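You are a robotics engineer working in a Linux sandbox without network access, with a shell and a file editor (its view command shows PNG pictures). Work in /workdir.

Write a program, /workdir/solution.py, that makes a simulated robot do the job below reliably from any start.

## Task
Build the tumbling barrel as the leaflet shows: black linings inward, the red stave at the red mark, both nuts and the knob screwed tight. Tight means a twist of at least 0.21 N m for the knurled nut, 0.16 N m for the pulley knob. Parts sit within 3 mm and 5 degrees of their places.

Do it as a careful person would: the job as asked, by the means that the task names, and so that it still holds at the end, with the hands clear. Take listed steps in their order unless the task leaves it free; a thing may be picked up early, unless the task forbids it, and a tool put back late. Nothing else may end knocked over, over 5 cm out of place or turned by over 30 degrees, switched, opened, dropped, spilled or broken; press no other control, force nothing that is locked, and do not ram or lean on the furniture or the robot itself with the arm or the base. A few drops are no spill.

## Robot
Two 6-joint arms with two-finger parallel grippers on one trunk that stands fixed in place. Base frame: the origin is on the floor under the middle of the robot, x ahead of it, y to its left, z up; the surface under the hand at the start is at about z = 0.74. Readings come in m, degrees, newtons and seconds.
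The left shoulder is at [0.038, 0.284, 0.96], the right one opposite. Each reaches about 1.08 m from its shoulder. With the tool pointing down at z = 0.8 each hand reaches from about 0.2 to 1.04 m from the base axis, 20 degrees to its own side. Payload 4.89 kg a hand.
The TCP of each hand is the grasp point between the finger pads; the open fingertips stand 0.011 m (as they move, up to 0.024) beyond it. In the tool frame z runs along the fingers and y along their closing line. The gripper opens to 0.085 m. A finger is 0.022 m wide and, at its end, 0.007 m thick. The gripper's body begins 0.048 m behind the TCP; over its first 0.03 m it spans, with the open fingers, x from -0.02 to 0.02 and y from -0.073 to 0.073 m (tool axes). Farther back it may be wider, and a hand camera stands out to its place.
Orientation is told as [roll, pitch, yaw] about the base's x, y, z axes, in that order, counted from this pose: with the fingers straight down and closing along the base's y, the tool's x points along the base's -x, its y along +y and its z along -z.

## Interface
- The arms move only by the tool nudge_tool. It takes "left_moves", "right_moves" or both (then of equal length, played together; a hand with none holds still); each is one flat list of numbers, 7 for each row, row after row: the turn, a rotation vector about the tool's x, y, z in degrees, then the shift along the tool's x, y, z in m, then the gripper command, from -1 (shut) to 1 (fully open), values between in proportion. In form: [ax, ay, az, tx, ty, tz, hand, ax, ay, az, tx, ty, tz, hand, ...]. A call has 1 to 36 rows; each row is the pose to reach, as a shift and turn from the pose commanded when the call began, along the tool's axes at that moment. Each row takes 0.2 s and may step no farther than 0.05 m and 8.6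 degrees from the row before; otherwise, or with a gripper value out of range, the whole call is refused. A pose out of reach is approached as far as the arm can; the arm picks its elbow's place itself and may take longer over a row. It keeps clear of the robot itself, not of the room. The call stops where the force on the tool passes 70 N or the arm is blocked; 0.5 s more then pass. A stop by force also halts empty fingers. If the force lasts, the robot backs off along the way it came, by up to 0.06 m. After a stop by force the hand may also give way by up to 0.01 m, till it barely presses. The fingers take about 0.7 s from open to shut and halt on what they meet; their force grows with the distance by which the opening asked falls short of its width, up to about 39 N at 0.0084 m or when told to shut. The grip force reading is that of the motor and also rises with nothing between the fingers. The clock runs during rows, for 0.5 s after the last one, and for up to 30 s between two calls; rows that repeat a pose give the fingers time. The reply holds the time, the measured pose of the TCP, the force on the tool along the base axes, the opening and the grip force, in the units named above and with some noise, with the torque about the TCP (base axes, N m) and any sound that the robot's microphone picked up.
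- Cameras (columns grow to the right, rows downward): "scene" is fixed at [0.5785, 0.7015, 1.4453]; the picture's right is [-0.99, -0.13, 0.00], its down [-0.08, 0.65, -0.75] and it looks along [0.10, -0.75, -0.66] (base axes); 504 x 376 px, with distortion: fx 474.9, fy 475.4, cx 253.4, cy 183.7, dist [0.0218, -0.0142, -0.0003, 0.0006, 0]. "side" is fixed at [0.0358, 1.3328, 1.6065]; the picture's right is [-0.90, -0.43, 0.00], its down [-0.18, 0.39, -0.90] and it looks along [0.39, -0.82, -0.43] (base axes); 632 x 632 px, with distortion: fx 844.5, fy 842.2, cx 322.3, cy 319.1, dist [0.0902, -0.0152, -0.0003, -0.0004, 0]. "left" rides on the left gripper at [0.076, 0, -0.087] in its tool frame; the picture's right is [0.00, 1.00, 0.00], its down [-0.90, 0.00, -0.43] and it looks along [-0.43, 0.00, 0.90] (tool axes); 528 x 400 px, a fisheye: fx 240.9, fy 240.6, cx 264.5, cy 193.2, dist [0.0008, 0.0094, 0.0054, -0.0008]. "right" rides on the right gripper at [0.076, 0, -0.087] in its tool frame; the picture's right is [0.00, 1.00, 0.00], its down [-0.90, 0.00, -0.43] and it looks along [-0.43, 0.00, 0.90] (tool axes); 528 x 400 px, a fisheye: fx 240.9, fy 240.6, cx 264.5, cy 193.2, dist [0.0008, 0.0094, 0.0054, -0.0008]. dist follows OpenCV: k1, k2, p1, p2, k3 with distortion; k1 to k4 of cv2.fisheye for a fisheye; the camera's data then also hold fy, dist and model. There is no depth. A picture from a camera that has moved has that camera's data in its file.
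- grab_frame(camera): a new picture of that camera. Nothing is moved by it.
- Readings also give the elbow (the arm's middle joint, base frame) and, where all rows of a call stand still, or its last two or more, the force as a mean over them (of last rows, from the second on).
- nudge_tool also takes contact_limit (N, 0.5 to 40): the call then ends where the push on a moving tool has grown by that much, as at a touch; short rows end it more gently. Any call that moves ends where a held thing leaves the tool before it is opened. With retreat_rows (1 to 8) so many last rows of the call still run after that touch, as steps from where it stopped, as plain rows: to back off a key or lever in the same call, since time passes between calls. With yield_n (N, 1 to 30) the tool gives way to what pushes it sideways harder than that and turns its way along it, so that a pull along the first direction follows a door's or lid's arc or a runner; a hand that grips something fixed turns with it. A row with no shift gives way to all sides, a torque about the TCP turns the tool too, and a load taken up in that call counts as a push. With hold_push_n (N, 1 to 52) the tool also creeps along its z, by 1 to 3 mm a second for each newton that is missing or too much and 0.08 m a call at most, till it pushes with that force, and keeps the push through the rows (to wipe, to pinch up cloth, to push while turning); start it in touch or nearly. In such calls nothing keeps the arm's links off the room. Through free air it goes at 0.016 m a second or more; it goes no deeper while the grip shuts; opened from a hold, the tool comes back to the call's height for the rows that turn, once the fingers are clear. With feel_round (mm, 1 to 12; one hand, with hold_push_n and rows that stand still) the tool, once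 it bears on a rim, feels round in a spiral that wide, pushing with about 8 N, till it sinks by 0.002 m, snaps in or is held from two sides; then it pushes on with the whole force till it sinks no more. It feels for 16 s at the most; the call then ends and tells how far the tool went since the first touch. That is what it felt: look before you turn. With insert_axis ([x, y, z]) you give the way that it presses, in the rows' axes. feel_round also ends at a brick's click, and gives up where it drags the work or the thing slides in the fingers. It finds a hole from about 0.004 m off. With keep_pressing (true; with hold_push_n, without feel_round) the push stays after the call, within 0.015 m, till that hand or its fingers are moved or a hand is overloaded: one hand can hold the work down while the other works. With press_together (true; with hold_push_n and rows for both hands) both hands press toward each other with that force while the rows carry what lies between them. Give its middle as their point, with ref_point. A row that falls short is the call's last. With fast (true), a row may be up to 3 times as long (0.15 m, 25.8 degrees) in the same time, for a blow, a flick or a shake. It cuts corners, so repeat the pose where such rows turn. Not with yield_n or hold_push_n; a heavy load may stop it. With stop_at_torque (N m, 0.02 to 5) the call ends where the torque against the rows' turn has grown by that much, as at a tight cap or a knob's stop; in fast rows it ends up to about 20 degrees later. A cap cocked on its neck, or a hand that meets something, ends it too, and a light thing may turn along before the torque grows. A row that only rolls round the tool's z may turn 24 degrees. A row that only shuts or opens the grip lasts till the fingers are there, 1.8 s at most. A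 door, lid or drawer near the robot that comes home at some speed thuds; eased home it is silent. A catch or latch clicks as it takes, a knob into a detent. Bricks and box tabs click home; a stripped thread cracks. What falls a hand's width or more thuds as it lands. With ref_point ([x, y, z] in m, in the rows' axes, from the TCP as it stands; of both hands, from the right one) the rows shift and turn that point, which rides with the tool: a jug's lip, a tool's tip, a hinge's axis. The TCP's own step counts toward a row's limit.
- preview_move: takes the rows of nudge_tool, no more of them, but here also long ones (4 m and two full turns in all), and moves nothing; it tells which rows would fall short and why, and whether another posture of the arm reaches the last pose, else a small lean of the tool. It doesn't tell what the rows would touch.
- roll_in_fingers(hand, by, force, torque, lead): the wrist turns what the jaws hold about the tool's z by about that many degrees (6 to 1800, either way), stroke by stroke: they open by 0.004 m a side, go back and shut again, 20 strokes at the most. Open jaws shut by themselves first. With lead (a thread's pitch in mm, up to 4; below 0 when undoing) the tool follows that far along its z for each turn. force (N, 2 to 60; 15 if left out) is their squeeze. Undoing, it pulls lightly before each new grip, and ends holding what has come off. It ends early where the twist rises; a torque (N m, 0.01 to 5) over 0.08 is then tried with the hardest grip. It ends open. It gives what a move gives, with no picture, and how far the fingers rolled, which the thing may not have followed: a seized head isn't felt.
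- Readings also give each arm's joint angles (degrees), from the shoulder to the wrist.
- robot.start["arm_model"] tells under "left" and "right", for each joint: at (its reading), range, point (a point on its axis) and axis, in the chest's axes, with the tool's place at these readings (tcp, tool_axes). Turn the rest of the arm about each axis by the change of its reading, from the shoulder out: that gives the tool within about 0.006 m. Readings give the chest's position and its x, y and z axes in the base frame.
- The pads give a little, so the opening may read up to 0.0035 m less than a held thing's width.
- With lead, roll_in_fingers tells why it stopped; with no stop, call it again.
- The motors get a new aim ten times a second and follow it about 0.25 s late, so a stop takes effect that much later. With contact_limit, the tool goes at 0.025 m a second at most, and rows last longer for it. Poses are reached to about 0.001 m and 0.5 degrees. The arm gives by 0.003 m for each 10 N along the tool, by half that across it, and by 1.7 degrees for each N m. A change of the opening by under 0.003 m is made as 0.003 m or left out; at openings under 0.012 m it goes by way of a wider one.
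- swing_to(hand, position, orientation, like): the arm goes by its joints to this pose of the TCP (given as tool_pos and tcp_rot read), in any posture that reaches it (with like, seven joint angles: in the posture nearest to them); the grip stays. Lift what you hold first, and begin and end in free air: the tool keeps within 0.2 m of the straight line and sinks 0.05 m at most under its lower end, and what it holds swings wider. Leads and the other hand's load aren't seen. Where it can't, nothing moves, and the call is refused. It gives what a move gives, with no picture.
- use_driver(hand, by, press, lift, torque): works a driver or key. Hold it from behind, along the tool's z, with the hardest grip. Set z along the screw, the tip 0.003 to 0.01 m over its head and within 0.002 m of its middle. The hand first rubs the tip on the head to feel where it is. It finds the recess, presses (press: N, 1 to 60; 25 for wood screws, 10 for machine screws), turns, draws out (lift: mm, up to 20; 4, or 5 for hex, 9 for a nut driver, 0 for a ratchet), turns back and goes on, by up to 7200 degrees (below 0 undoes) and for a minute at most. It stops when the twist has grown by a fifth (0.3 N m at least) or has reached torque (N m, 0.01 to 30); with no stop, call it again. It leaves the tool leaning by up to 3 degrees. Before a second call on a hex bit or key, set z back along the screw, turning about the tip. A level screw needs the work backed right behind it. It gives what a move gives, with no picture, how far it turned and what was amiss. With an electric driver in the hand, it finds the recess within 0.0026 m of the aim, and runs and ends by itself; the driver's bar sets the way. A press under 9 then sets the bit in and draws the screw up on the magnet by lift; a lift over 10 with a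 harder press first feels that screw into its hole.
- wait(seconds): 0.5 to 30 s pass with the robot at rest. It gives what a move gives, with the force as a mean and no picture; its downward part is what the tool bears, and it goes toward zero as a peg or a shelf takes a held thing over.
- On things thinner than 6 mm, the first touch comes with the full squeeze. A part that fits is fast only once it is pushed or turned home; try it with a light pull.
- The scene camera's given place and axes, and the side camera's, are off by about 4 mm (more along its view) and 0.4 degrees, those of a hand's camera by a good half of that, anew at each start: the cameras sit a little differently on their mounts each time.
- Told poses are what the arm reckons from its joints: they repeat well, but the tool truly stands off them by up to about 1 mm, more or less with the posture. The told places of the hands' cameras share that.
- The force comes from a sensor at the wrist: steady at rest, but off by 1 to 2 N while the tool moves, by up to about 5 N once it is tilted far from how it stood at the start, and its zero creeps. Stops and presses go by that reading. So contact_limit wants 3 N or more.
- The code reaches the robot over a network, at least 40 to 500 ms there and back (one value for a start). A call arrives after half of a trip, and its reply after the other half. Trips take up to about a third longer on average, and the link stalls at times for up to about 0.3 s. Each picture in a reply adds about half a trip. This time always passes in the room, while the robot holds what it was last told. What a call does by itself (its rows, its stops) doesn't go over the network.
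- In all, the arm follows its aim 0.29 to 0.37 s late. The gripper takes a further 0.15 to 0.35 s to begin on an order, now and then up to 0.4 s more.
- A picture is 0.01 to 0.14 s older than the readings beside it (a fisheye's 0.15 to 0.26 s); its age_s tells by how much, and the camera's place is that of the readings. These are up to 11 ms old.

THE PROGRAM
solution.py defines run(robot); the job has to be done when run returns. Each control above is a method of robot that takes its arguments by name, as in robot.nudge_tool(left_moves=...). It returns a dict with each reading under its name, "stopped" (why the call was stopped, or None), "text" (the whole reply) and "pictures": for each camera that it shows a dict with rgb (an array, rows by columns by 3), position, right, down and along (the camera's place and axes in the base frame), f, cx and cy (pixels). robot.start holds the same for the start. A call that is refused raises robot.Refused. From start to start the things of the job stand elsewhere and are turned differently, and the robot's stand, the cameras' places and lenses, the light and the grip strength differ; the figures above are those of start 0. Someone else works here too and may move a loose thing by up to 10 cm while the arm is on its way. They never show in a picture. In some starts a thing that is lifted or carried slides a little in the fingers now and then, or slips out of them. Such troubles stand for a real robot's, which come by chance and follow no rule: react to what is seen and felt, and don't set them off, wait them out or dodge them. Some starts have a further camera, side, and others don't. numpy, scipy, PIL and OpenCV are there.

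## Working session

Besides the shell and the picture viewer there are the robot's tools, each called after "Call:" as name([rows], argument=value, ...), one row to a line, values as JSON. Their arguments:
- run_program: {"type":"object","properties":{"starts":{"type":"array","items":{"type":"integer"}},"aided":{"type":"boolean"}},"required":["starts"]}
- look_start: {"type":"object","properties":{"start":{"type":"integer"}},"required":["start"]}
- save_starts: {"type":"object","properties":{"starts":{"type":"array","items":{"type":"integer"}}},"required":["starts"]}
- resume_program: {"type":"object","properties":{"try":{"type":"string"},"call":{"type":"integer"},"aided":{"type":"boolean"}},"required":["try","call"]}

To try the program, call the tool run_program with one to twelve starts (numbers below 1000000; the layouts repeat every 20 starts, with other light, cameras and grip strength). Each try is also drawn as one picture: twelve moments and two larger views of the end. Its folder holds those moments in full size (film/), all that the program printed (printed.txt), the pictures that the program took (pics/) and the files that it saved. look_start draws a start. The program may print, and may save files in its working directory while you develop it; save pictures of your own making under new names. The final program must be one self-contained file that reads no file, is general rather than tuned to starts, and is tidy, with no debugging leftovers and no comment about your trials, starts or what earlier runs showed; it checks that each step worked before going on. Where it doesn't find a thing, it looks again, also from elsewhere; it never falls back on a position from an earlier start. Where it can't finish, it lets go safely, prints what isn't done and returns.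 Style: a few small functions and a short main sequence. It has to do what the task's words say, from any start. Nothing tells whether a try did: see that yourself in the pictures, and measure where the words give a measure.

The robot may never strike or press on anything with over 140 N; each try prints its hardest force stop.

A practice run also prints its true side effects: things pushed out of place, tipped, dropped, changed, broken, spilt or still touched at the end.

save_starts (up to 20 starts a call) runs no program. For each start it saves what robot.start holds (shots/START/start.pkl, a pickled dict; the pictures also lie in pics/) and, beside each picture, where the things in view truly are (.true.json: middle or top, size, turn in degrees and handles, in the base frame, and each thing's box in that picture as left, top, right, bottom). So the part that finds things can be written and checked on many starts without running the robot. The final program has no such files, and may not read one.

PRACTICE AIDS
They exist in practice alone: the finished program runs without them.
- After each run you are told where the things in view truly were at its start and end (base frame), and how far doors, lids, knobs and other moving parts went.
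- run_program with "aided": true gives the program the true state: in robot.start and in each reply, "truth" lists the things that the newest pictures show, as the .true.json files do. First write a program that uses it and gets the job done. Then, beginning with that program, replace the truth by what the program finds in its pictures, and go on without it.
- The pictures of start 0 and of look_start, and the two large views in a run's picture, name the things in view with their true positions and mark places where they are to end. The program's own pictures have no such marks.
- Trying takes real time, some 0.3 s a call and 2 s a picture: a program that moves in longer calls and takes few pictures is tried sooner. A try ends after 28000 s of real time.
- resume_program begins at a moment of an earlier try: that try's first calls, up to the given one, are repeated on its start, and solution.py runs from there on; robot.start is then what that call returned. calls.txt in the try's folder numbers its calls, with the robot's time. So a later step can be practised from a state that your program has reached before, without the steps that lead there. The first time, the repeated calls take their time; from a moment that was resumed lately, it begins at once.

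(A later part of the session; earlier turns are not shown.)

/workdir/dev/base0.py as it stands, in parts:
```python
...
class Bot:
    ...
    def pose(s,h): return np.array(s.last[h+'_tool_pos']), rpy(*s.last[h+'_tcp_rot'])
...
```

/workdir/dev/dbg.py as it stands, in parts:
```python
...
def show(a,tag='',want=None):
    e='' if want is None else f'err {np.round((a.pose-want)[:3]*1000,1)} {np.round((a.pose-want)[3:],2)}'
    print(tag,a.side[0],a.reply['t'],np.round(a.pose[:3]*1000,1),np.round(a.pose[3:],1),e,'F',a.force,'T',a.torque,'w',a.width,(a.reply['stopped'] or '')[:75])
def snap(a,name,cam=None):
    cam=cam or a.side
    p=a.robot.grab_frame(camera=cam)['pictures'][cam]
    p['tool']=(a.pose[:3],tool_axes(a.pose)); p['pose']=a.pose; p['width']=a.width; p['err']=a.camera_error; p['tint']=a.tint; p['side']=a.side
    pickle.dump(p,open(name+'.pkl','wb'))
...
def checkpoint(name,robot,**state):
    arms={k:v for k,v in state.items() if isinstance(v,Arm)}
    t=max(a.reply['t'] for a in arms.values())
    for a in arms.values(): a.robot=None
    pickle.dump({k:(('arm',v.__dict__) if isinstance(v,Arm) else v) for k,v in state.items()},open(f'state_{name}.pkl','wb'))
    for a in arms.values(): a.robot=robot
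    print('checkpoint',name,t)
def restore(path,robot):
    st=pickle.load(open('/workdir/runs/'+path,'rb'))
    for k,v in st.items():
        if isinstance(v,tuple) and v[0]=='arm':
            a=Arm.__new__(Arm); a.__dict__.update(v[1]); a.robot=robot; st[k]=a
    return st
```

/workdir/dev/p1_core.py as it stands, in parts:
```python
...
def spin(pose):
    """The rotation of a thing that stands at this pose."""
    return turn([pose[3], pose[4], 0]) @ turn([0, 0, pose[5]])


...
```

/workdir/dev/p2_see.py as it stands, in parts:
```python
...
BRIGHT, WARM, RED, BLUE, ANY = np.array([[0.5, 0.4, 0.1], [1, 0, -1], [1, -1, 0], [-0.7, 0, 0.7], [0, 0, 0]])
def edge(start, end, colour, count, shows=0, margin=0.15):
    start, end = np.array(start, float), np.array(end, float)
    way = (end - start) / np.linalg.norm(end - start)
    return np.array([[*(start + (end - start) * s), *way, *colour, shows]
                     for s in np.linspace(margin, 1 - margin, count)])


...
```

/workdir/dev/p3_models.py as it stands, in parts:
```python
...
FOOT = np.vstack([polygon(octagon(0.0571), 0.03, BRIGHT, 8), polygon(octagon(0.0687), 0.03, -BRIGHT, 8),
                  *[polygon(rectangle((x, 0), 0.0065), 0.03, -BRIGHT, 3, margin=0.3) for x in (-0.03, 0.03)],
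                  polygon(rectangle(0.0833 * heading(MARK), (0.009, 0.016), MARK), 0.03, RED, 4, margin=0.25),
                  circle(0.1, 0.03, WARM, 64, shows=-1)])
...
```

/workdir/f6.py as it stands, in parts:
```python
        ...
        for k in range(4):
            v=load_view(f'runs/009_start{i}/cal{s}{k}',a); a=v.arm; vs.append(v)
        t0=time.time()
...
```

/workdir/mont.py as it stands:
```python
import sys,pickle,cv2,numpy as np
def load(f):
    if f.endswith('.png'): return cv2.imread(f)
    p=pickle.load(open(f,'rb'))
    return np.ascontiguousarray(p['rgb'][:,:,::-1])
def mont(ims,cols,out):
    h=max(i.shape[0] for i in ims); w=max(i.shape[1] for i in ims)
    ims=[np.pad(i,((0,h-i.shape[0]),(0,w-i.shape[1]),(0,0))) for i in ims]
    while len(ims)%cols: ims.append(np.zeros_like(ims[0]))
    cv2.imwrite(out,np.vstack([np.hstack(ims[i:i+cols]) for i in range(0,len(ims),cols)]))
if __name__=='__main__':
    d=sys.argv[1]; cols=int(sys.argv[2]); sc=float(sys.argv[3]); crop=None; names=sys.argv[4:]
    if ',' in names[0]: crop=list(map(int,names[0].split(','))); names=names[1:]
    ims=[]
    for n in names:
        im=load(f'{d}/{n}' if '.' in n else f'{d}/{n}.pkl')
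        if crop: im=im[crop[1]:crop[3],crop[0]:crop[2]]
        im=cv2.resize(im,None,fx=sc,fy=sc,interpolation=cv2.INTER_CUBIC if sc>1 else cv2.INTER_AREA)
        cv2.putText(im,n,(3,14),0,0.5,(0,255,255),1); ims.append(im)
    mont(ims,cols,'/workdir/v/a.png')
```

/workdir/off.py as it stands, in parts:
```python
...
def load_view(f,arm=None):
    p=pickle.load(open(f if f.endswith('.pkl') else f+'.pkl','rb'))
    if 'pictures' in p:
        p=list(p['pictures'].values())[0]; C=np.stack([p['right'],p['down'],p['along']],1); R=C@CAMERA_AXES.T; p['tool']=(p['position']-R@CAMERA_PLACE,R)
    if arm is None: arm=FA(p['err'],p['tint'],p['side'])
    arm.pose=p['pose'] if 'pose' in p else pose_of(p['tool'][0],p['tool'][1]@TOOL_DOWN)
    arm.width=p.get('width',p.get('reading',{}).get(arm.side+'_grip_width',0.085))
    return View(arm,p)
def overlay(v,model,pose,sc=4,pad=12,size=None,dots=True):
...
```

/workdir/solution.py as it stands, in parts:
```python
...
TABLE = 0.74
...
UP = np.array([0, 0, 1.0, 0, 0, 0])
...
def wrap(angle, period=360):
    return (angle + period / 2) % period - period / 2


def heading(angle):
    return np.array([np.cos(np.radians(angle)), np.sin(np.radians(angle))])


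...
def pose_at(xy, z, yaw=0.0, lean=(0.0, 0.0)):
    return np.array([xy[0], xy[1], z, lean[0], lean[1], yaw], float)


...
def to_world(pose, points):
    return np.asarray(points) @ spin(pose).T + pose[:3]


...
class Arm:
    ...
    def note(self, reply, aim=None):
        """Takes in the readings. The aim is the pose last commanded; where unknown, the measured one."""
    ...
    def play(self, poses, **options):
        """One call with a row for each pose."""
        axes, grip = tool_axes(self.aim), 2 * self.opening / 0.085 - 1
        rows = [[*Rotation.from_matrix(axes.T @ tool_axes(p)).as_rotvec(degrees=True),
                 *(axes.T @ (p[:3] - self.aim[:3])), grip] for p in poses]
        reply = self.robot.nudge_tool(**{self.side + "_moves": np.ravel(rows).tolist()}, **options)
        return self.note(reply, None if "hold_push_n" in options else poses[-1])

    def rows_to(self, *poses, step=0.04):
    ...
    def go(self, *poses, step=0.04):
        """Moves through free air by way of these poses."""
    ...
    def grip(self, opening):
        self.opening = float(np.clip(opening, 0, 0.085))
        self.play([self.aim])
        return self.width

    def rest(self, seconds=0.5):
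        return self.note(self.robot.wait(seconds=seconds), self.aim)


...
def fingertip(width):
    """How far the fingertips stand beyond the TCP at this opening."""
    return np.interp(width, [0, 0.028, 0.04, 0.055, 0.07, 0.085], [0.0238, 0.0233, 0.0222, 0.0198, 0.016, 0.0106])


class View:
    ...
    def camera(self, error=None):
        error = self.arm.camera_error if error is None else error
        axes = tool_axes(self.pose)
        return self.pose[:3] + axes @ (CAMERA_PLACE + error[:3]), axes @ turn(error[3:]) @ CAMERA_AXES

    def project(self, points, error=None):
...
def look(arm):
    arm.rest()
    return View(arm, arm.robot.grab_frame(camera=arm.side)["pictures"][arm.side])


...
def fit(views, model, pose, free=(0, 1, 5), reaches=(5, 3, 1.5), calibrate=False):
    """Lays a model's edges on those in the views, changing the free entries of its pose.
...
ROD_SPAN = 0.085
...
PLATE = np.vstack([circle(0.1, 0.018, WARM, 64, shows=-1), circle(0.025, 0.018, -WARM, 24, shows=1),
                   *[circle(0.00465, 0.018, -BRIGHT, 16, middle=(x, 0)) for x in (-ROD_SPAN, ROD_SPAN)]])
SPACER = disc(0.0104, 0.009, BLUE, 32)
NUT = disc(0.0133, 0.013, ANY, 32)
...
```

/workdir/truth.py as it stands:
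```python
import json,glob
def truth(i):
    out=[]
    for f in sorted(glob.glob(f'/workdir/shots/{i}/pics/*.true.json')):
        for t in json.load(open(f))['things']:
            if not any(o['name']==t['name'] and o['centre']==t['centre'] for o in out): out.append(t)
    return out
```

Call:
run_program(starts=[11], aided=true)

```text
start 11: the program ran to its end; ended at 266 s after 149 calls; force stops 0; side effects: none; picture: runs/011_start11/film.png
truly, at the start (base frame, m): barrel foot middle [0.616, 0.016, 0.824], turned -88.0 degrees; barrel stave middle [0.533, 0.294, 0.806], turned 82.0 degrees; barrel stave middle [0.583, 0.287, 0.806], turned 82.0 degrees; barrel stave middle [0.632, 0.28, 0.806], turned 82.0 degrees; barrel stave middle [0.682, 0.273, 0.806], turned 82.0 degrees; red hatch stave middle [0.522, 0.214, 0.806], turned 82.0 degrees; barrel stave middle [0.572, 0.207, 0.806], turned 82.0 degrees; barrel stave middle [0.621, 0.2, 0.806], turned 82.0 degrees; barrel stave middle [0.671, 0.193, 0.806], turned 82.0 degrees; lifter bar middle [0.577, 0.353, 0.8], turned -98.0 degrees; lifter bar middle [0.656, 0.342, 0.8], turned -98.0 degrees; barrel top plate middle [0.677, -0.25, 0.776], turned 77.0 degrees; nylon spacer middle [0.47, 0.092, 0.744], turned 33.0 degrees; nylon spacer middle [0.481, -0.18, 0.744], turned -82.0 degrees; belt pulley middle [0.501, -0.433, 0.748], turned -118.0 degrees; knurled nut middle [0.464, -0.251, 0.746], turned -58.0 degrees
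truly, at the end (base frame, m): barrel foot middle [0.616, 0.016, 0.824], turned -88.0 degrees; barrel stave middle [0.595, -0.043, 0.812], turned 159.0 degrees; barrel stave middle [0.675, -0.004, 0.812], turned -110.0 degrees; barrel stave middle [0.637, 0.076, 0.812], turned -21.0 degrees; barrel stave middle [0.557, 0.038, 0.812], turned 69.0 degrees; red hatch stave middle [0.559, -0.01, 0.812], turned 114.0 degrees; barrel stave middle [0.643, -0.04, 0.812], turned -156.0 degrees; barrel stave middle [0.672, 0.043, 0.812], turned -66.0 degrees; barrel stave middle [0.589, 0.074, 0.812], turned 24.0 degrees; lifter bar middle [0.615, 0.046, 0.806], turned -88.0 degrees; lifter bar middle [0.617, -0.014, 0.806], turned -88.0 degrees; barrel top plate middle [0.677, -0.25, 0.776], turned 77.0 degrees; nylon spacer middle [0.47, 0.092, 0.744], turned 33.0 degrees; nylon spacer middle [0.481, -0.18, 0.744], turned -82.0 degrees; belt pulley middle [0.501, -0.433, 0.748], turned -118.0 degrees; knurled nut middle [0.464, -0.251, 0.746], turned -58.0 degrees
calib [  0.6159   0.0166   0.74     0.       0.     -88.4712] 0.9111842105263158 [ 0.0006 -0.0011  0.0032 -0.2686 -0.3972  0.2381]
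calib [  0.615    0.0171   0.74     0.       0.     -88.225 ] 0.9177631578947368 [ 0.0021 -0.001   0.0007 -0.3222 -0.3941 -0.2211]
up l 50.5 [ 575.7  354.4 1036. ] [ -0.1   0.  -98. ]  F [-0.2  0.2  0.3] T [-0.04 -0.03 -0.01] w 0.012 
over l 54.8 [613.6  47.3 884.2] [  0.2   0.  -88.2] err [-0.4  0.2  0.2] [0.2  0.01 0.03] F [ 0.1 -0.1  0. ] T [0.01 0.02 0.  ] w 0.012 
in l 57.6 [613.7  47.3 876.8] [  0.2   0.  -88.2] err [-0.3  0.2 -3.2] [0.2  0.01 0.03] F [0.  0.  0.9] T [-0.01  0.    0.01] w 0.012 
down l 59.6 [613.7  47.4 862.3] [  0.2   0.  -88.2] err [ -0.3   0.3 -17.7] [0.2  0.01 0.03] F [-0.2 -0.2  2.3] T [0.03 0.   0.  ] w 0.012 
rest l 60.8 [613.7  47.4 862.3] [  0.2   0.  -88.2] err [ -0.3   0.3 -17.7] [0.2  0.01 0.03] F [-0.1 -0.3  2.2] T [ 0.05 -0.02  0.01] w 0.012 
open l 62.5 [613.7  47.4 862.3] [  0.1   0.  -88.2] err [ -0.3   0.3 -17.7] [0.1  0.   0.03] F [-0.3 -0.3  1.5] T [ 0.04 -0.04  0.01] w 0.0296 
back l 63.7 [613.6  47.4 911.7] [  0.1   0.  -88.2] err [-0.4  0.3 -0.3] [0.1  0.   0.03] F [ 0.3 -0.2  0.1] T [ 0.02  0.06 -0.01] w 0.0296 
up l 73.5 [ 654.3  343.2 1036.2] [  0.    0.1 -97.8]  F [ 0.2  0.  -0.1] T [ 0.    0.04 -0.01] w 0.012 
over l 78.0 [615.9 -12.6 883.8] [ -0.    0.1 -88.3] err [ 0.   0.3 -0.2] [-0.    0.1  -0.07] F [-0.1 -0.3  0.8] T [ 0.04 -0.02  0.01] w 0.012 
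in l 80.9 [615.8 -12.3 877.6] [  0.1   0.1 -88.3] err [-0.1  0.6 -2.4] [ 0.1   0.1  -0.07] F [0.5 1.1 3.1] T [0.02 0.06 0.  ] w 0.012 
down l 82.9 [615.8 -12.3 862.4] [  0.2   0.1 -88.3] err [ -0.1   0.6 -17.6] [ 0.2   0.11 -0.07] F [0.4 1.1 0.9] T [0.1  0.04 0.  ] w 0.012 
rest l 84.0 [615.8 -12.3 862.3] [  0.2   0.1 -88.3] err [ -0.1   0.6 -17.7] [ 0.2   0.11 -0.07] F [0.4 1.2 0.8] T [0.06 0.05 0.  ] w 0.012 
open l 85.7 [615.8 -12.3 862.3] [  0.1   0.1 -88.3] err [ -0.1   0.6 -17.7] [ 0.1   0.1  -0.07] F [0.4 0.2 0.9] T [-0.03  0.06  0.  ] w 0.0296 
back l 86.9 [615.5 -12.1 911.7] [  0.1   0.  -88.3] err [-0.4  0.8 -0.3] [ 0.1   0.   -0.07] F [-0.2 -0.3  0.4] T [ 0.03 -0.01 -0.02] w 0.0296 
checkpoint staves 266.1
```

```bash
cd /workdir && cat > dev/e7.py <<'E'
def run(robot):
    st=restore('011_start11/state_staves.pkl',robot); L,R,F,T=st['L'],st['R'],st['F'],st['T']
    g=lambda n,k=0:[pose_at(t['centre'],TABLE,t['yaw']) for t in T if n in t['name']][k]
    P=g('plate'); yaw=wrap(P[5]-90,180)
    R.go(pose_at(P[:2]+0.04*heading(yaw),0.93,yaw)); P,m=fit([look(R)],PLATE,P,reaches=(8,5,3,1.5)); print('plate',P,m)
    yaw=wrap(P[5]-90,180); p=pose_at(P,0.785,yaw); R.opening=0.055
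    R.go(p+0.05*UP); R.go(p,step=0.02); R.grip(0); q,m=fit([look(R)],PLATE,P,free=range(6)); print('ref',(q-P)*[1000,1000,1000,1,1,1],m)
    R.go(p+0.02*UP,step=0.01); R.go(p+0.2*UP)
    t=pose_at(F,0.912+0.045,wrap(F[5]-90,180)); R.go(t+0.03*UP,t); v=look(R); snap(R,'pover'); show(R,'over',t)
    G=pose_at(R.pose,R.pose[2]-0.045,F[5]); q,m=fit([v],PLATE,G,free=range(6)); print('held',(q-G)*[1000,1000,1000,1,1,1],m)
    for z in (0.900,0.885,0.876):
        w=t+(z-0.912)*UP; R.play(R.rows_to(w,step=0.002),contact_limit=6); show(R,f'z{z}',w)
    for k in range(12):
        w=R.aim-0.0015*UP; R.play([w]*3); show(R,'step',w)
        if R.force[2]>25: break
    snap(R,'pdown'); R.go(R.aim+0.004*UP); R.grip(0.055); R.go(R.aim+0.06*UP); R.go(pose_at(F[:2]+0.04*heading(t[5]),1.06,t[5])); v=look(R); snap(R,'pdone')
    q,m=fit([v],PLATE,pose_at(F,0.864,F[5]),free=range(6),reaches=(8,5,3,1.5)); print('seated',q,m,F)
    checkpoint('plate',robot,L=L,R=R,F=F,T=T)
    R.go(pose_at((0.6,-0.3),1.06)); R.rest(); snap(R,'survey')
E
cat dev/p[0-9]_*.py dev/dbg.py dev/e7.py > solution.py; tail -1 runs/011_start11/calls.txt
```

```text
149 266.1 s nudge_tool
```

Call:
resume_program(try="011_start11", call=149, aided=true)

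```text
start 11: the program ran to its end; ended at 321 s after 40 calls; force stops 0; side effects: none; picture: runs/012_start11/film.png
truly, at the start (base frame, m): barrel foot middle [0.616, 0.016, 0.824], turned -88.0 degrees; barrel stave middle [0.533, 0.294, 0.806], turned 82.0 degrees; barrel stave middle [0.583, 0.287, 0.806], turned 82.0 degrees; barrel stave middle [0.632, 0.28, 0.806], turned 82.0 degrees; barrel stave middle [0.682, 0.273, 0.806], turned 82.0 degrees; red hatch stave middle [0.522, 0.214, 0.806], turned 82.0 degrees; barrel stave middle [0.572, 0.207, 0.806], turned 82.0 degrees; barrel stave middle [0.621, 0.2, 0.806], turned 82.0 degrees; barrel stave middle [0.671, 0.193, 0.806], turned 82.0 degrees; lifter bar middle [0.577, 0.353, 0.8], turned -98.0 degrees; lifter bar middle [0.656, 0.342, 0.8], turned -98.0 degrees; barrel top plate middle [0.677, -0.25, 0.776], turned 77.0 degrees; nylon spacer middle [0.47, 0.092, 0.744], turned 33.0 degrees; nylon spacer middle [0.481, -0.18, 0.744], turned -82.0 degrees; belt pulley middle [0.501, -0.433, 0.748], turned -118.0 degrees; knurled nut middle [0.464, -0.251, 0.746], turned -58.0 degrees
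truly, at the end (base frame, m): barrel foot middle [0.616, 0.016, 0.824], turned -88.0 degrees; barrel stave middle [0.595, -0.043, 0.812], turned 159.0 degrees; barrel stave middle [0.675, -0.004, 0.812], turned -110.0 degrees; barrel stave middle [0.637, 0.076, 0.812], turned -21.0 degrees; barrel stave middle [0.557, 0.038, 0.812], turned 69.0 degrees; red hatch stave middle [0.559, -0.01, 0.812], turned 114.0 degrees; barrel stave middle [0.643, -0.04, 0.812], turned -156.0 degrees; barrel stave middle [0.672, 0.043, 0.812], turned -66.0 degrees; barrel stave middle [0.589, 0.074, 0.812], turned 24.0 degrees; lifter bar middle [0.615, 0.046, 0.806], turned -88.0 degrees; lifter bar middle [0.617, -0.014, 0.806], turned -88.0 degrees; barrel top plate middle [0.615, 0.017, 0.9], turned 92.0 degrees; nylon spacer middle [0.47, 0.092, 0.744], turned 33.0 degrees; nylon spacer middle [0.481, -0.18, 0.744], turned -82.0 degrees; belt pulley middle [0.501, -0.433, 0.748], turned -118.0 degrees; knurled nut middle [0.464, -0.251, 0.746], turned -58.0 degrees
65048543689
ref [-0.4867 -0.9074  0.9298  0.2266 -0.7355 -0.0319] 0.8076923076923077
over r 285.3 [615.5  16.7 957.2] [0.2 0.2 1.4] err [-0.4  0.1  0.2] [ 0.2   0.2  -0.13] F [ 0.1 -0.1 -3.8] T [0.03 0.   0.06] w 0.03 
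held [-0.6341 -0.4842  0.8093  0.6064 -0.7657 -0.1485] 0.7948717948717948
z0.9 r 287.8 [616.2  17.  945.3] [0.2 0.2 1.4] err [0.3 0.4 0.3] [ 0.2   0.2  -0.13] F [ 0.7  0.  -4.7] T [0.   0.09 0.06] w 0.03 
z0.885 r 290.2 [616.4  16.3 930.3] [0.2 0.2 1.4] err [ 0.5 -0.3  0.3] [ 0.2   0.2  -0.13] F [ 0.7 -0.1 -4.6] T [0.02 0.08 0.06] w 0.03 
z0.876 r 292.0 [615.9  16.6 920.6] [0.2 0.2 1.4] err [-0.  -0.  -0.4] [ 0.2   0.2  -0.13] F [ 0.2  0.2 -4.7] T [-0.04  0.02  0.06] w 0.03 
step r 293.4 [616.2  16.3 919.5] [0.2 0.2 1.4] err [ 0.3 -0.3 -0. ] [ 0.2   0.2  -0.13] F [ 0.5 -0.1 -4.5] T [0.01 0.07 0.05] w 0.03 
step r 294.8 [616.1  16.6 918.4] [0.2 0.2 1.4] err [ 0.2 -0.   0.4] [ 0.2   0.2  -0.13] F [ 0.5 -0.4 -4.9] T [0.05 0.06 0.05] w 0.03 
step r 296.2 [616.3  16.6 916.7] [0.2 0.2 1.4] err [ 0.4 -0.   0.2] [ 0.2   0.2  -0.13] F [ 0.6 -0.3 -4.9] T [0.04 0.08 0.05] w 0.03 
step r 297.6 [616.5  16.6 914.8] [0.2 0.2 1.4] err [ 0.6 -0.  -0.2] [ 0.2   0.2  -0.13] F [ 0.9  0.9 -4.7] T [-0.13  0.12  0.05] w 0.03 
step r 299.0 [616.2  16.6 913.5] [0.2 0.2 1.4] err [ 0.3 -0.  -0. ] [ 0.2   0.2  -0.13] F [ 0.3  0.5 -5.1] T [-0.07  0.04  0.05] w 0.03 
step r 300.4 [616.2  16.5 912.3] [0.2 0.2 1.4] err [ 0.3 -0.1  0.3] [ 0.2   0.2  -0.13] F [ 0.6  0.6 -4.3] T [-0.09  0.07  0.05] w 0.03 
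step r 301.9 [616.6  16.5 910.8] [0.2 0.2 1.4] err [ 0.7 -0.1  0.3] [ 0.2   0.2  -0.13] F [ 1.   0.4 -5.2] T [-0.05  0.14  0.05] w 0.03 
step r 303.2 [616.   16.6 909.2] [0.1 0.1 1.4] err [ 0.1 -0.   0.2] [ 0.1   0.1  -0.13] F [ 0.4  0.4 -4.5] T [-0.11  0.05  0.04] w 0.03 
step r 304.6 [616.1  16.6 909. ] [-0.   0.1  1.4] err [ 0.2 -0.   1.5] [-0.    0.1  -0.13] F [ 0.4  0.4 -1.6] T [-0.16  0.03  0.03] w 0.03 
step r 306.1 [616.2  16.6 909. ] [-0.   0.1  1.4] err [ 0.3 -0.   3. ] [-0.    0.1  -0.13] F [-0.3  0.1  3.3] T [-0.17  0.05  0.04] w 0.03 
step r 307.5 [616.2  16.7 909. ] [-0.   0.1  1.4] err [0.3 0.1 4.5] [-0.    0.1  -0.13] F [-0.8 -0.1  5.3] T [-0.21  0.06  0.05] w 0.03 
step r 308.9 [616.3  16.7 909. ] [-0.   0.1  1.4] err [0.4 0.1 6. ] [-0.    0.1  -0.13] F [-1.2 -0.7  9.4] T [-0.21  0.13  0.04] w 0.03 
seated [  0.6156   0.0171   0.864   -1.0534   0.0916 -89.3817] 0.696078431372549 [  0.6159   0.0166   0.74     0.       0.     -88.4712]
checkpoint plate 316.2
```

```bash
cd /workdir && python3 mont.py runs/012_start11 3 1 pover pdone survey; tail -3 runs/012_start11/calls.txt; grep -n 316.2 runs/012_start11/calls.txt
```

```text
187 319.2 s nudge_tool
188 320.3 s wait
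189 320.4 s grab_frame
184:184 316.2 s wait
```

View /workdir/v/a.png

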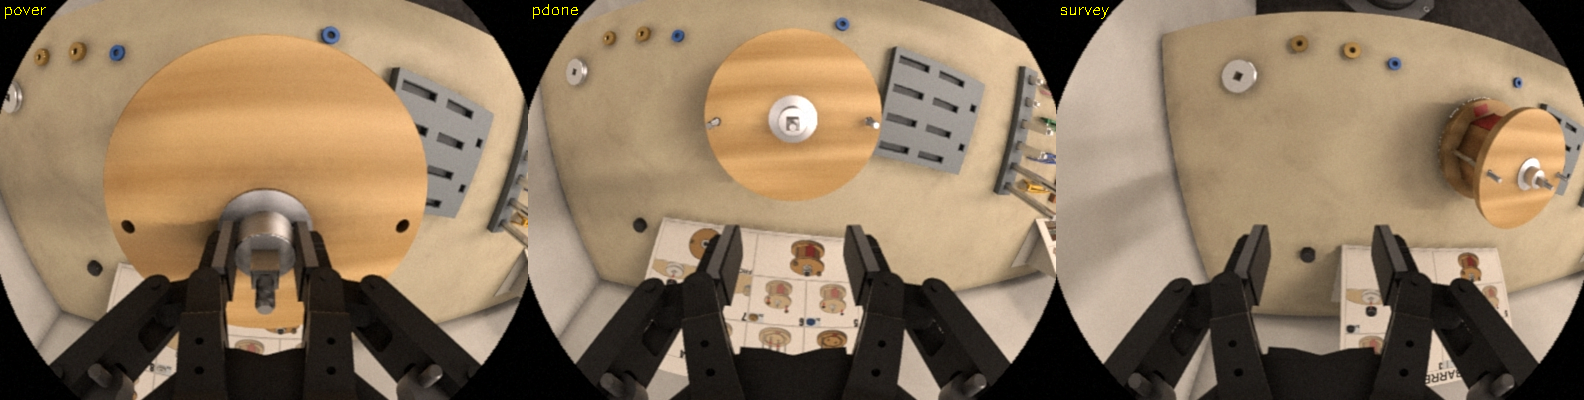

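```bash
cd /workdir && cat >> off.py <<'E'
def back(v,px,z):
    r=least_squares(lambda p:v.project(np.array([p[0],p[1],z]))-px,v.camera()[0][:2]+0.01); return r.x
E
python3 - <<'E'
from off import *
v=load_view('runs/012_start11/survey'); print(back(v,(242,44),0.75),back(v,(251,255),0.755),back(v,(295,50),0.75))
E
cat > dev/e8.py <<'E'
def run(robot):
    st=restore('012_start11/state_plate.pkl',robot); L,R,F,T=st['L'],st['R'],st['F'],st['T']
    g=lambda n,k=0:[pose_at(t['centre'],TABLE,t['yaw']) for t in T if n in t['name']][k]
    def pick(name,P,model,r,yaw=0,free=(0,1)):
        R.opening=min(0.085,2*r+0.024)
        R.go(R.aim*[1,1,0,1,1,1]+0.98*UP,pose_at(P[:2]+0.04*heading(yaw),0.98,yaw),pose_at(P[:2]+0.04*heading(yaw),0.9,yaw)); v=look(R); snap(R,name+'_far')
        P,m=fit([v],model,P,free=free,reaches=(8,5,3,1.5)); print(name,P,m)
        p=pose_at(P,TABLE+fingertip(2*r)+0.0015,yaw)
        R.go(p+0.04*UP); v=look(R); snap(R,name+'_near'); Q,m=fit([v],model,P,free=free); print('  near',(Q-P)[[0,1,5]]*[1000,1000,1],m)
        R.go(p,step=0.02); R.grip(0); show(R,'  grip',p); R.rest(); snap(R,name+'_in'); off=P-R.pose; R.go(p+0.02*UP,step=0.01); R.go(p*[1,1,0,1,1,1]+0.99*UP); R.rest(); snap(R,name+'_up')
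        return P,off
    for k,x in enumerate((-ROD_SPAN,ROD_SPAN)):
        P,off=pick(f'spacer{k}',g('spacer',k),SPACER,0.0104)
        t=pose_at(to_world(F,[x,0,0])-off[:3],0.882-off[2],0)
        R.go(t*[1,1,0,1,1,1]+0.99*UP,t+0.03*UP); R.rest(); snap(R,f'spacer{k}_over'); show(R,'  over',t)
        R.play(R.rows_to(t-0.001*UP,step=0.002),contact_limit=5); show(R,'  down',t)
        R.grip(0.036); R.go(t+0.05*UP); R.rest(); snap(R,f'spacer{k}_done')
    checkpoint('spacers',robot,L=L,R=R,F=F,T=T)
    for k,x in enumerate((-ROD_SPAN,ROD_SPAN)):
        P,off=pick(f'nut{k}',[g('nut'),pose_at((0.459,-0.333),TABLE)][k],NUT,0.0133)
        t=pose_at(to_world(F,[x,0,0])-off[:3],0.908-off[2],0)
        R.go(t*[1,1,0,1,1,1]+0.99*UP,t+0.004*UP); R.rest(); snap(R,f'nut{k}_over'); show(R,'  over',t)
        R.play(R.rows_to(t-0.018*UP,step=0.001),contact_limit=4); show(R,'  down',t); R.rest(); snap(R,f'nut{k}_down')
        for j in range(3):
            r=R.note(robot.roll_in_fingers(hand='right',by=1800,force=15,torque=0.32,lead=1.25)); show(R,'  roll',t); print(r['text'][:400], [k for k in r if 'right' not in k and 'left' not in k])
            snap(R,f'nut{k}_roll{j}')
            if r['stopped']: break
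        R.opening=0.042; R.go(R.aim+0.05*UP); R.rest(); snap(R,f'nut{k}_done')
    checkpoint('nuts',robot,L=L,R=R,F=F,T=T)
E
cat dev/p[0-9]_*.py dev/dbg.py dev/e8.py > solution.py
```

```text
[ 0.4556 -0.3337] [ 0.8554 -0.328 ] [ 0.4651 -0.251 ]
```

Call:
resume_program(try="012_start11", call=186)

```text
start 11: the program ran to its end; ended at 745 s after 108 calls; force stops 0; side effects: none; picture: runs/013_start11/film.png
truly, at the start (base frame, m): barrel foot middle [0.616, 0.016, 0.824], turned -88.0 degrees; barrel stave middle [0.533, 0.294, 0.806], turned 82.0 degrees; barrel stave middle [0.583, 0.287, 0.806], turned 82.0 degrees; barrel stave middle [0.632, 0.28, 0.806], turned 82.0 degrees; barrel stave middle [0.682, 0.273, 0.806], turned 82.0 degrees; red hatch stave middle [0.522, 0.214, 0.806], turned 82.0 degrees; barrel stave middle [0.572, 0.207, 0.806], turned 82.0 degrees; barrel stave middle [0.621, 0.2, 0.806], turned 82.0 degrees; barrel stave middle [0.671, 0.193, 0.806], turned 82.0 degrees; lifter bar middle [0.577, 0.353, 0.8], turned -98.0 degrees; lifter bar middle [0.656, 0.342, 0.8], turned -98.0 degrees; barrel top plate middle [0.677, -0.25, 0.776], turned 77.0 degrees; nylon spacer middle [0.47, 0.092, 0.744], turned 33.0 degrees; nylon spacer middle [0.481, -0.18, 0.744], turned -82.0 degrees; belt pulley middle [0.501, -0.433, 0.748], turned -118.0 degrees; knurled nut middle [0.464, -0.251, 0.746], turned -58.0 degrees
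truly, at the end (base frame, m): barrel foot middle [0.615, 0.017, 0.824], turned -89.0 degrees; barrel stave middle [0.593, -0.042, 0.812], turned 159.0 degrees; barrel stave middle [0.674, -0.004, 0.812], turned -111.0 degrees; barrel stave middle [0.638, 0.076, 0.812], turned -20.0 degrees; barrel stave middle [0.556, 0.039, 0.812], turned 69.0 degrees; red hatch stave middle [0.558, -0.009, 0.812], turned 114.0 degrees; barrel stave middle [0.641, -0.04, 0.812], turned -156.0 degrees; barrel stave middle [0.672, 0.043, 0.812], turned -67.0 degrees; barrel stave middle [0.588, 0.074, 0.812], turned 23.0 degrees; lifter bar middle [0.614, 0.047, 0.806], turned -88.0 degrees; lifter bar middle [0.615, -0.013, 0.806], turned -89.0 degrees; barrel top plate middle [0.614, 0.019, 0.904], turned 91.0 degrees; nylon spacer middle [0.613, 0.103, 0.885], turned 23.0 degrees; nylon spacer middle [0.616, -0.068, 0.895], turned -78.0 degrees; belt pulley middle [0.501, -0.433, 0.748], turned -118.0 degrees; knurled nut middle [0.613, 0.102, 0.896], turned 54.0 degrees
 w 0.0424 the twist at the wrist rose to the torque asked for
t: 614.5
left_tool_pos: [0.3497, 0.4496, 1.0601]
left_tcp_rot: [0.1, -0.2, 0.2]
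left_ft_force: [-0.1, 0.4, 0.5]
left_mean force: [-0.27, 0.24, 0.36]
left_torque: [-0.06, -0.02, 0.0]
left_grip_width: 0.022
left_gripper_force: 0.0
left_joint angles: [-33.2, -33.5, 0.0, 125.3, 92.1, 89.9, -33.1]
left_elbow: [-0.132, 0.286, 1.315]
right_tool_pos: [0.6132, 0.1019, 0.917]
right_tcp_rot: [-0.9, 0.6, 36.1 ['stopped', 'text', 't', 'chest position', 'chest axes', 'fingers rolled', 'strokes', 'pictures']
nut1 [ 0.4534 -0.3326  0.74    0.      0.      0.    ] 0.8125
  near [-0.0559 -1.0737  0.    ] 0.84375
  grip r 628.2 [ 451.9 -332.4  765.5] [-0.3 -0.1 -0. ] err [-1.5  0.2  0.7] [-0.3 -0.1 -0. ] F [0.2 1.  0.3] T [-0.14  0.01  0.04] w 0.0272 
  over r 638.3 [616.2 -68.5 937.9] [ 0.1 -0.  -0.1] err [-0.5 -0.4  4.4] [ 0.1 -0.  -0.1] F [ 0.7  1.2 -1.3] T [-0.16  0.11  0.04] w 0.0272 
  down r 641.4 [616.  -68.6 929.9] [ 0.1 -0.  -0.1] err [-0.7 -0.5 -3.6] [ 0.1 -0.  -0.1] F [ 0.1  0.4 -1.1] T [-0.06  0.02  0.03] w 0.0272 stopped in row 12 (right hand): the force on the tool changed by as much as
  roll r 709.4 [617.9 -68.4 932.2] [  -0.1    0.1 -129.6] err [ 1.2 -0.3 -1.3] [  -0.08    0.06 -129.6 ] F [ 0.8  0.7 -1.2] T [-0.1   0.12  0.02] w 0.0412 
t: 709.4
left_tool_pos: [0.3497, 0.4496, 1.0601]
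left_tcp_rot: [0.1, -0.2, 0.2]
left_ft_force: [-0.4, -0.3, 1.1]
left_mean force: [-0.43, -0.5, 0.88]
left_torque: [0.04, -0.05, -0.01]
left_grip_width: 0.022
left_gripper_force: 0.1
left_joint angles: [-33.2, -33.5, 0.0, 125.3, 92.1, 89.9, -33.1]
left_elbow: [-0.132, 0.286, 1.315]
right_tool_pos: [0.6179, -0.0684, 0.9322]
right_tcp_rot: [0.0, -0.1,  ['stopped', 'text', 't', 'chest position', 'chest axes', 'fingers rolled', 'strokes', 'pictures']
  roll r 742.0 [617.6 -69.6 936.3] [ 0.3  0.  50.3] err [ 0.9 -1.5  2.8] [ 0.28  0.03 50.3 ] F [0.8 0.8 0.1] T [-0.09  0.06  0.02] w 0.0 the grip shut on nothing
t: 742.0
left_tool_pos: [0.3497, 0.4496, 1.0601]
left_tcp_rot: [0.1, -0.2, 0.2]
left_ft_force: [-0.4, -0.5, 0.3]
left_mean force: [-0.33, -0.38, 0.46]
left_torque: [0.07, -0.05, 0.0]
left_grip_width: 0.022
left_gripper_force: 0.2
left_joint angles: [-33.2, -33.5, 0.0, 125.3, 92.1, 89.9, -33.1]
left_elbow: [-0.132, 0.286, 1.315]
right_tool_pos: [0.6176, -0.0696, 0.9363]
right_tcp_rot: [0.2, -0.2, 5 ['stopped', 'text', 't', 'chest position', 'chest axes', 'fingers rolled', 'strokes', 'pictures']
checkpoint nuts 745.2
```

```bash
cd /workdir && grep -v '^left_\|^right_\|^t:' runs/013_start11/printed.txt | cut -c1-230 | head -24; python3 mont.py runs/013_start11 5 1.5 150,100,380,330 spacer0_near spacer0_in spacer0_over spacer0_done spacer1_done nut0_in nut0_over nut0_down nut0_roll0 nut0_done nut1_over nut1_down nut1_roll0 nut1_roll1 nut1_done
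```

```text
spacer0 [ 0.4702  0.0918  0.74    0.      0.     33.    ] 0.875
  near [ 0.1453 -0.8248  0.    ] 0.625
  grip r 327.4 [470.2  91.5 764.7] [-0.1  0.3  0.2] err [-0.  -0.3 -0.2] [-0.1  0.3  0.2] F [ 0.1  0.5 -0.5] T [-0.09  0.01  0.05] w 0.022 
  over r 336.4 [613.7 101.  936.6] [-0.   0.1  0.2] err [ 0.1 -0.3 29.9] [-0.   0.1  0.2] F [ 1.2  0.5 -0.6] T [-0.09  0.16  0.05] w 0.022 
  down r 340.6 [614.  101.  906.6] [-0.   0.1  0.2] err [ 0.4 -0.3 -0.1] [-0.   0.1  0.2] F [0.2 1.  0.9] T [-0.16  0.08  0.04] w 0.022 
spacer1 [  0.4809  -0.18     0.74     0.       0.     -82.    ] 0.90625
  near [-0.3079 -0.7426  0.    ] 0.53125
  grip r 354.8 [ 481.2 -180.4  764.8] [-0.   0.1  0.2] err [ 0.3 -0.4 -0.1] [-0.   0.1  0.2] F [ 0.7  0.9 -1. ] T [-0.13  0.1   0.05] w 0.0216 
  over r 364.0 [618.4 -68.5 937. ] [-0.   0.1  0.2] err [-0.   0.3 30.2] [-0.   0.1  0.2] F [ 0.3  0.1 -0.5] T [-0.03  0.02  0.05] w 0.0216 
  down r 368.2 [618.6 -68.4 906.7] [-0.   0.1  0.2] err [ 0.2  0.4 -0.1] [-0.   0.1  0.2] F [1.1 0.4 1.2] T [-0.09  0.16  0.05] w 0.0216 
checkpoint spacers 372.1
nut0 [  0.4641  -0.2572   0.74     0.       0.     -58.    ] 0.375
  near [-0.1477  0.2026  0.    ] 0.34375
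  grip r 382.1 [ 464.3 -257.1  765.3] [-0.   0.1  0.2] err [0.2 0.1 0.5] [-0.   0.1  0.2] F [ 0.   0.4 -0.6] T [-0.1   0.02  0.04] w 0.0279 
  over r 392.4 [613.8 101.8 937.4] [-0.   0.1  0.2] err [-0.1  0.1  4.1] [-0.   0.1  0.2] F [ 0.9  0.8 -1.5] T [-0.11  0.13  0.05] w 0.0279 
  down r 396.4 [613.7 101.2 923.4] [-0.   0.1  0.2] err [-0.2 -0.5 -9.9] [-0.   0.1  0.2] F [-0.8  0.4 -0.8] T [-0.14 -0.09  0.04] w 0.0279 stopped in row 16 (right hand): the force on the tool changed by as much as
  roll r 464.6 [612.9 101.3 921.3] [  -0.6   -0.4 -119.4] err [ -1.   -0.4 -12. ] [  -0.56   -0.38 -119.4 ] F [ 1.   0.3 -0.7] T [-0.04  0.13  0.04] w 0.042 
  roll r 530.3 [613.5 102.1 918.2] [  -0.4   -0.3 -118.9] err [ -0.4   0.4 -15.1] [  -0.42   -0.34 -118.9 ] F [ 0.7  0.  -0.8] T [0.   0.1  0.03] w 0.042 
  roll r 614.5 [613.2 101.9 917. ] [-1.1 -0.  36.1] err [ -0.7   0.2 -16.3] [-1.08 -0.05 36.1 ] F [ 0.2  0.3 -1. ] T [-0.03  0.02  0.01] w 0.0424 the twist at the wrist rose to the torque asked for
nut1 [ 0.4534 -0.3326  0.74    0.      0.      0.    ] 0.8125
  near [-0.0559 -1.0737  0.    ] 0.84375
  grip r 628.2 [ 451.9 -332.4  765.5] [-0.3 -0.1 -0. ] err [-1.5  0.2  0.7] [-0.3 -0.1 -0. ] F [0.2 1.  0.3] T [-0.14  0.01  0.04] w 0.0272 
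  over r 638.3 [616.2 -68.5 937.9] [ 0.1 -0.  -0.1] err [-0.5 -0.4  4.4] [ 0.1 -0.  -0.1] F [ 0.7  1.2 -1.3] T [-0.16  0.11  0.04] w 0.0272 
  down r 641.4 [616.  -68.6 929.9] [ 0.1 -0.  -0.1] err [-0.7 -0.5 -3.6] [ 0.1 -0.  -0.1] F [ 0.1  0.4 -1.1] T [-0.06  0.02  0.03] w 0.0272 stopped in row 12 (right hand): the force on the tool changed by as much as
```

View /workdir/v/a.png

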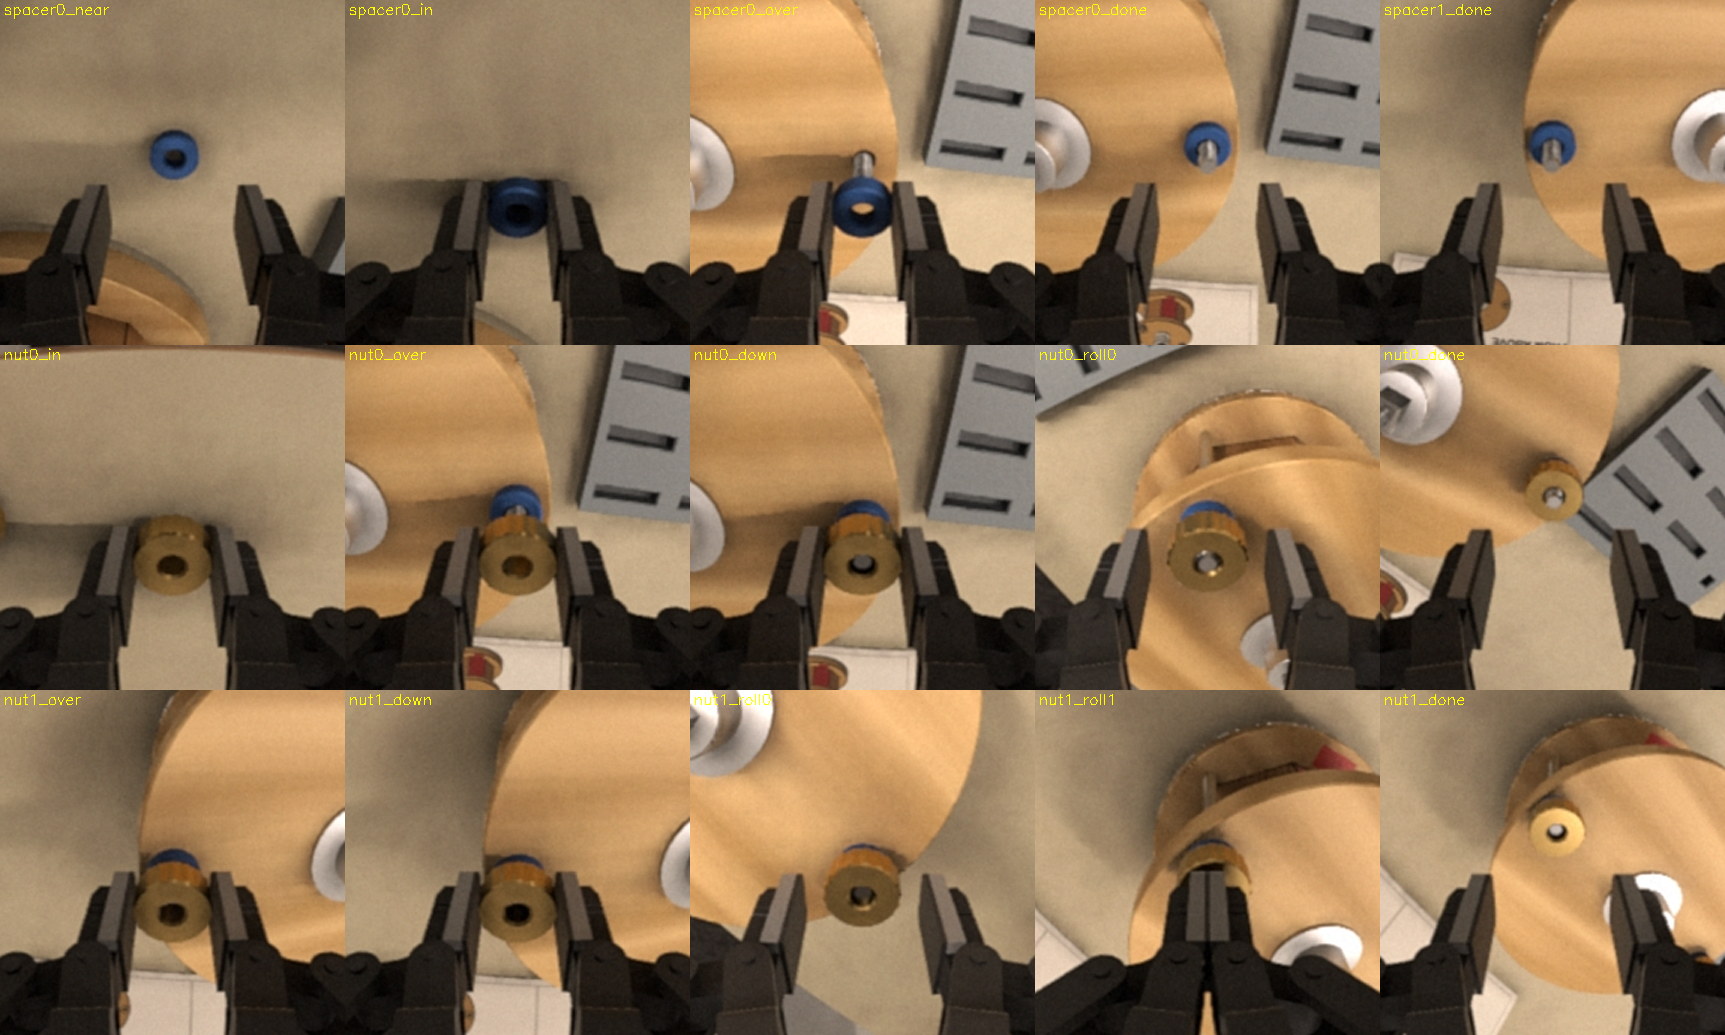

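```bash
cd /workdir && cat > f8.py <<'E'
from off import *
from truth import truth
def fingers(w):
    t=fingertip(w); out=[]
    # in a frame like a pose: x = -tool x, z up
    for s in (1,-1):
        y=s*w/2; Y=s*(w/2+0.007)
        for a,b,n in [((-.011,y,-t),(.011,y,-t),5),((.011,y,-t),(.011,y,-t+.02),5),((-.011,Y,-t),(-.011,y,-t),3),((-.011,Y,-t+.02),(-.011,Y,-t),5)]:
            out.append(edge(a,b,-s*BRIGHT,n,margin=0.25))
    return out
ims=[]
for i in (1,2,4,5,6,7,8,11,13,14):
    t=[t for t in truth(i) if 'foot' in t['name']][0]; F=pose_at(t['centre'],TABLE,t['yaw'])
    for s in 'lr':
        a=None; vs=[]
        for k in range(4):
            v=load_view(f'runs/009_start{i}/cal{s}{k}',a); a=v.arm; vs.append(v)
        res=[]
        for free in ((0,1,5),(0,1,3,4,5)):
            a.camera_error=np.zeros(6)
            p,m=fit(vs,FOOT,F,free=free,reaches=(14,9,5,3,1.5,1.5),calibrate=True)
            d=[]
            for v in vs:
                c=v.clear; v.clear=np.ones_like(c); M=np.vstack(fingers(0.085))
                q,mm=fit([v],M,v.pose,free=(0,1),reaches=(5,3,2)); d.append([*(spin(v.pose).T@(q-v.pose)[:3]*1000)[:2],mm])
                if len(ims)<4 and free==(0,1,5): ims.append(overlay(v,M,q,sc=3))
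                v.clear=c
            res.append(f'{np.median(d,0).round(2)} sd {np.std(d,0)[:2].round(2)} lean {p[3:5].round(2)}')
        print(i,s,*res)
mont(ims,2,'v/a.png')
E
python3 f8.py
```

```text
1 l [-0.1   0.09  0.43] sd [0.38 0.24] lean [0. 0.] [-0.55  1.08  0.43] sd [0.35 0.14] lean [-0.69 -0.05]
1 r [-0.2  -0.8   0.44] sd [0.39 0.05] lean [0. 0.] [-0.29 -0.25  0.53] sd [0.37 0.11] lean [-0.23 -0.07]
2 l [ 0.48 -0.57  0.46] sd [0.78 0.47] lean [0. 0.] [0.39 0.19 0.44] sd [0.57 0.35] lean [-0.46  0.03]
2 r [-0.08  0.53  0.4 ] sd [1.2  0.25] lean [0. 0.] [-0.07  0.92  0.44] sd [0.64 0.32] lean [-0.38 -0.01]
4 l [-0.37 -0.86  0.38] sd [0.28 0.17] lean [0. 0.] [-0.45 -0.16  0.29] sd [0.47 0.27] lean [-0.39 -0.1 ]
4 r [ 0.06 -0.86  0.4 ] sd [1.6  0.91] lean [0. 0.] [ 0.17 -0.35  0.33] sd [1.27 0.77] lean [-0.36  0.14]
5 l [-0.13  0.05  0.46] sd [1.17 0.08] lean [0. 0.] [0.92 0.74 0.47] sd [1.37 0.67] lean [-0.56 -0.1 ]
5 r [ 0.27 -1.04  0.33] sd [0.66 0.09] lean [0. 0.] [ 0.35 -0.49  0.39] sd [0.53 0.14] lean [-0.41  0.04]
6 l [-0.64 -1.08  0.43] sd [0.21 0.05] lean [0. 0.] [-0.84 -0.67  0.42] sd [0.27 0.08] lean [-0.4  -0.34]
6 r [ 0.1  -0.48  0.49] sd [0.1  0.17] lean [0. 0.] [-0.03  0.7   0.43] sd [0.18 0.13] lean [-0.37 -0.18]
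7 l [-0.65 -1.25  0.44] sd [0.37 0.15] lean [0. 0.] [-0.65 -0.73  0.42] sd [0.37 0.28] lean [-0.42 -0.04]
7 r [ 0.14 -0.74  0.42] sd [0.04 0.02] lean [0. 0.] [ 0.24 -0.75  0.4 ] sd [0.04 0.02] lean [-0.22  0.2 ]
8 l [ 0.08 -1.18  0.51] sd [0.28 0.06] lean [0. 0.] [ 0.05 -0.57  0.49] sd [0.29 0.07] lean [-0.3   0.21]
8 r [-0.46 -0.37  0.46] sd [0.5  0.24] lean [0. 0.] [-0.59 -0.3   0.5 ] sd [0.48 0.2 ] lean [-0.2   0.13]
11 l [-0.31 -0.56  0.44] sd [0.86 0.37] lean [0. 0.] [-0.38  0.36  0.43] sd [0.6  0.18] lean [-0.45  0.07]
11 r [-0.77 -0.51  0.35] sd [0.78 0.4 ] lean [0. 0.] [-0.76 -0.33  0.38] sd [0.55 0.48] lean [-0.02 -0.02]
13 l [ 0.17 -0.21  0.4 ] sd [1.33 0.66] lean [0. 0.] [-0.38  0.53  0.4 ] sd [1.36 0.69] lean [-0.43 -0.04]
13 r [ 0.15 -0.89  0.38] sd [1.19 0.46] lean [0. 0.] [-0.3 -0.6  0.4] sd [0.59 0.39] lean [-0.21 -0.04]
14 l [-0.33 -0.98  0.44] sd [0.2  0.06] lean [0. 0.] [-0.26  0.09  0.42] sd [0.19 0.16] lean [-0.55 -0.  ]
14 r [-0.71 -0.99  0.47] sd [0.08 0.01] lean [0. 0.] [-0.75 -0.59  0.56] sd [0.11 0.01] lean [-0.23 -0.08]
```

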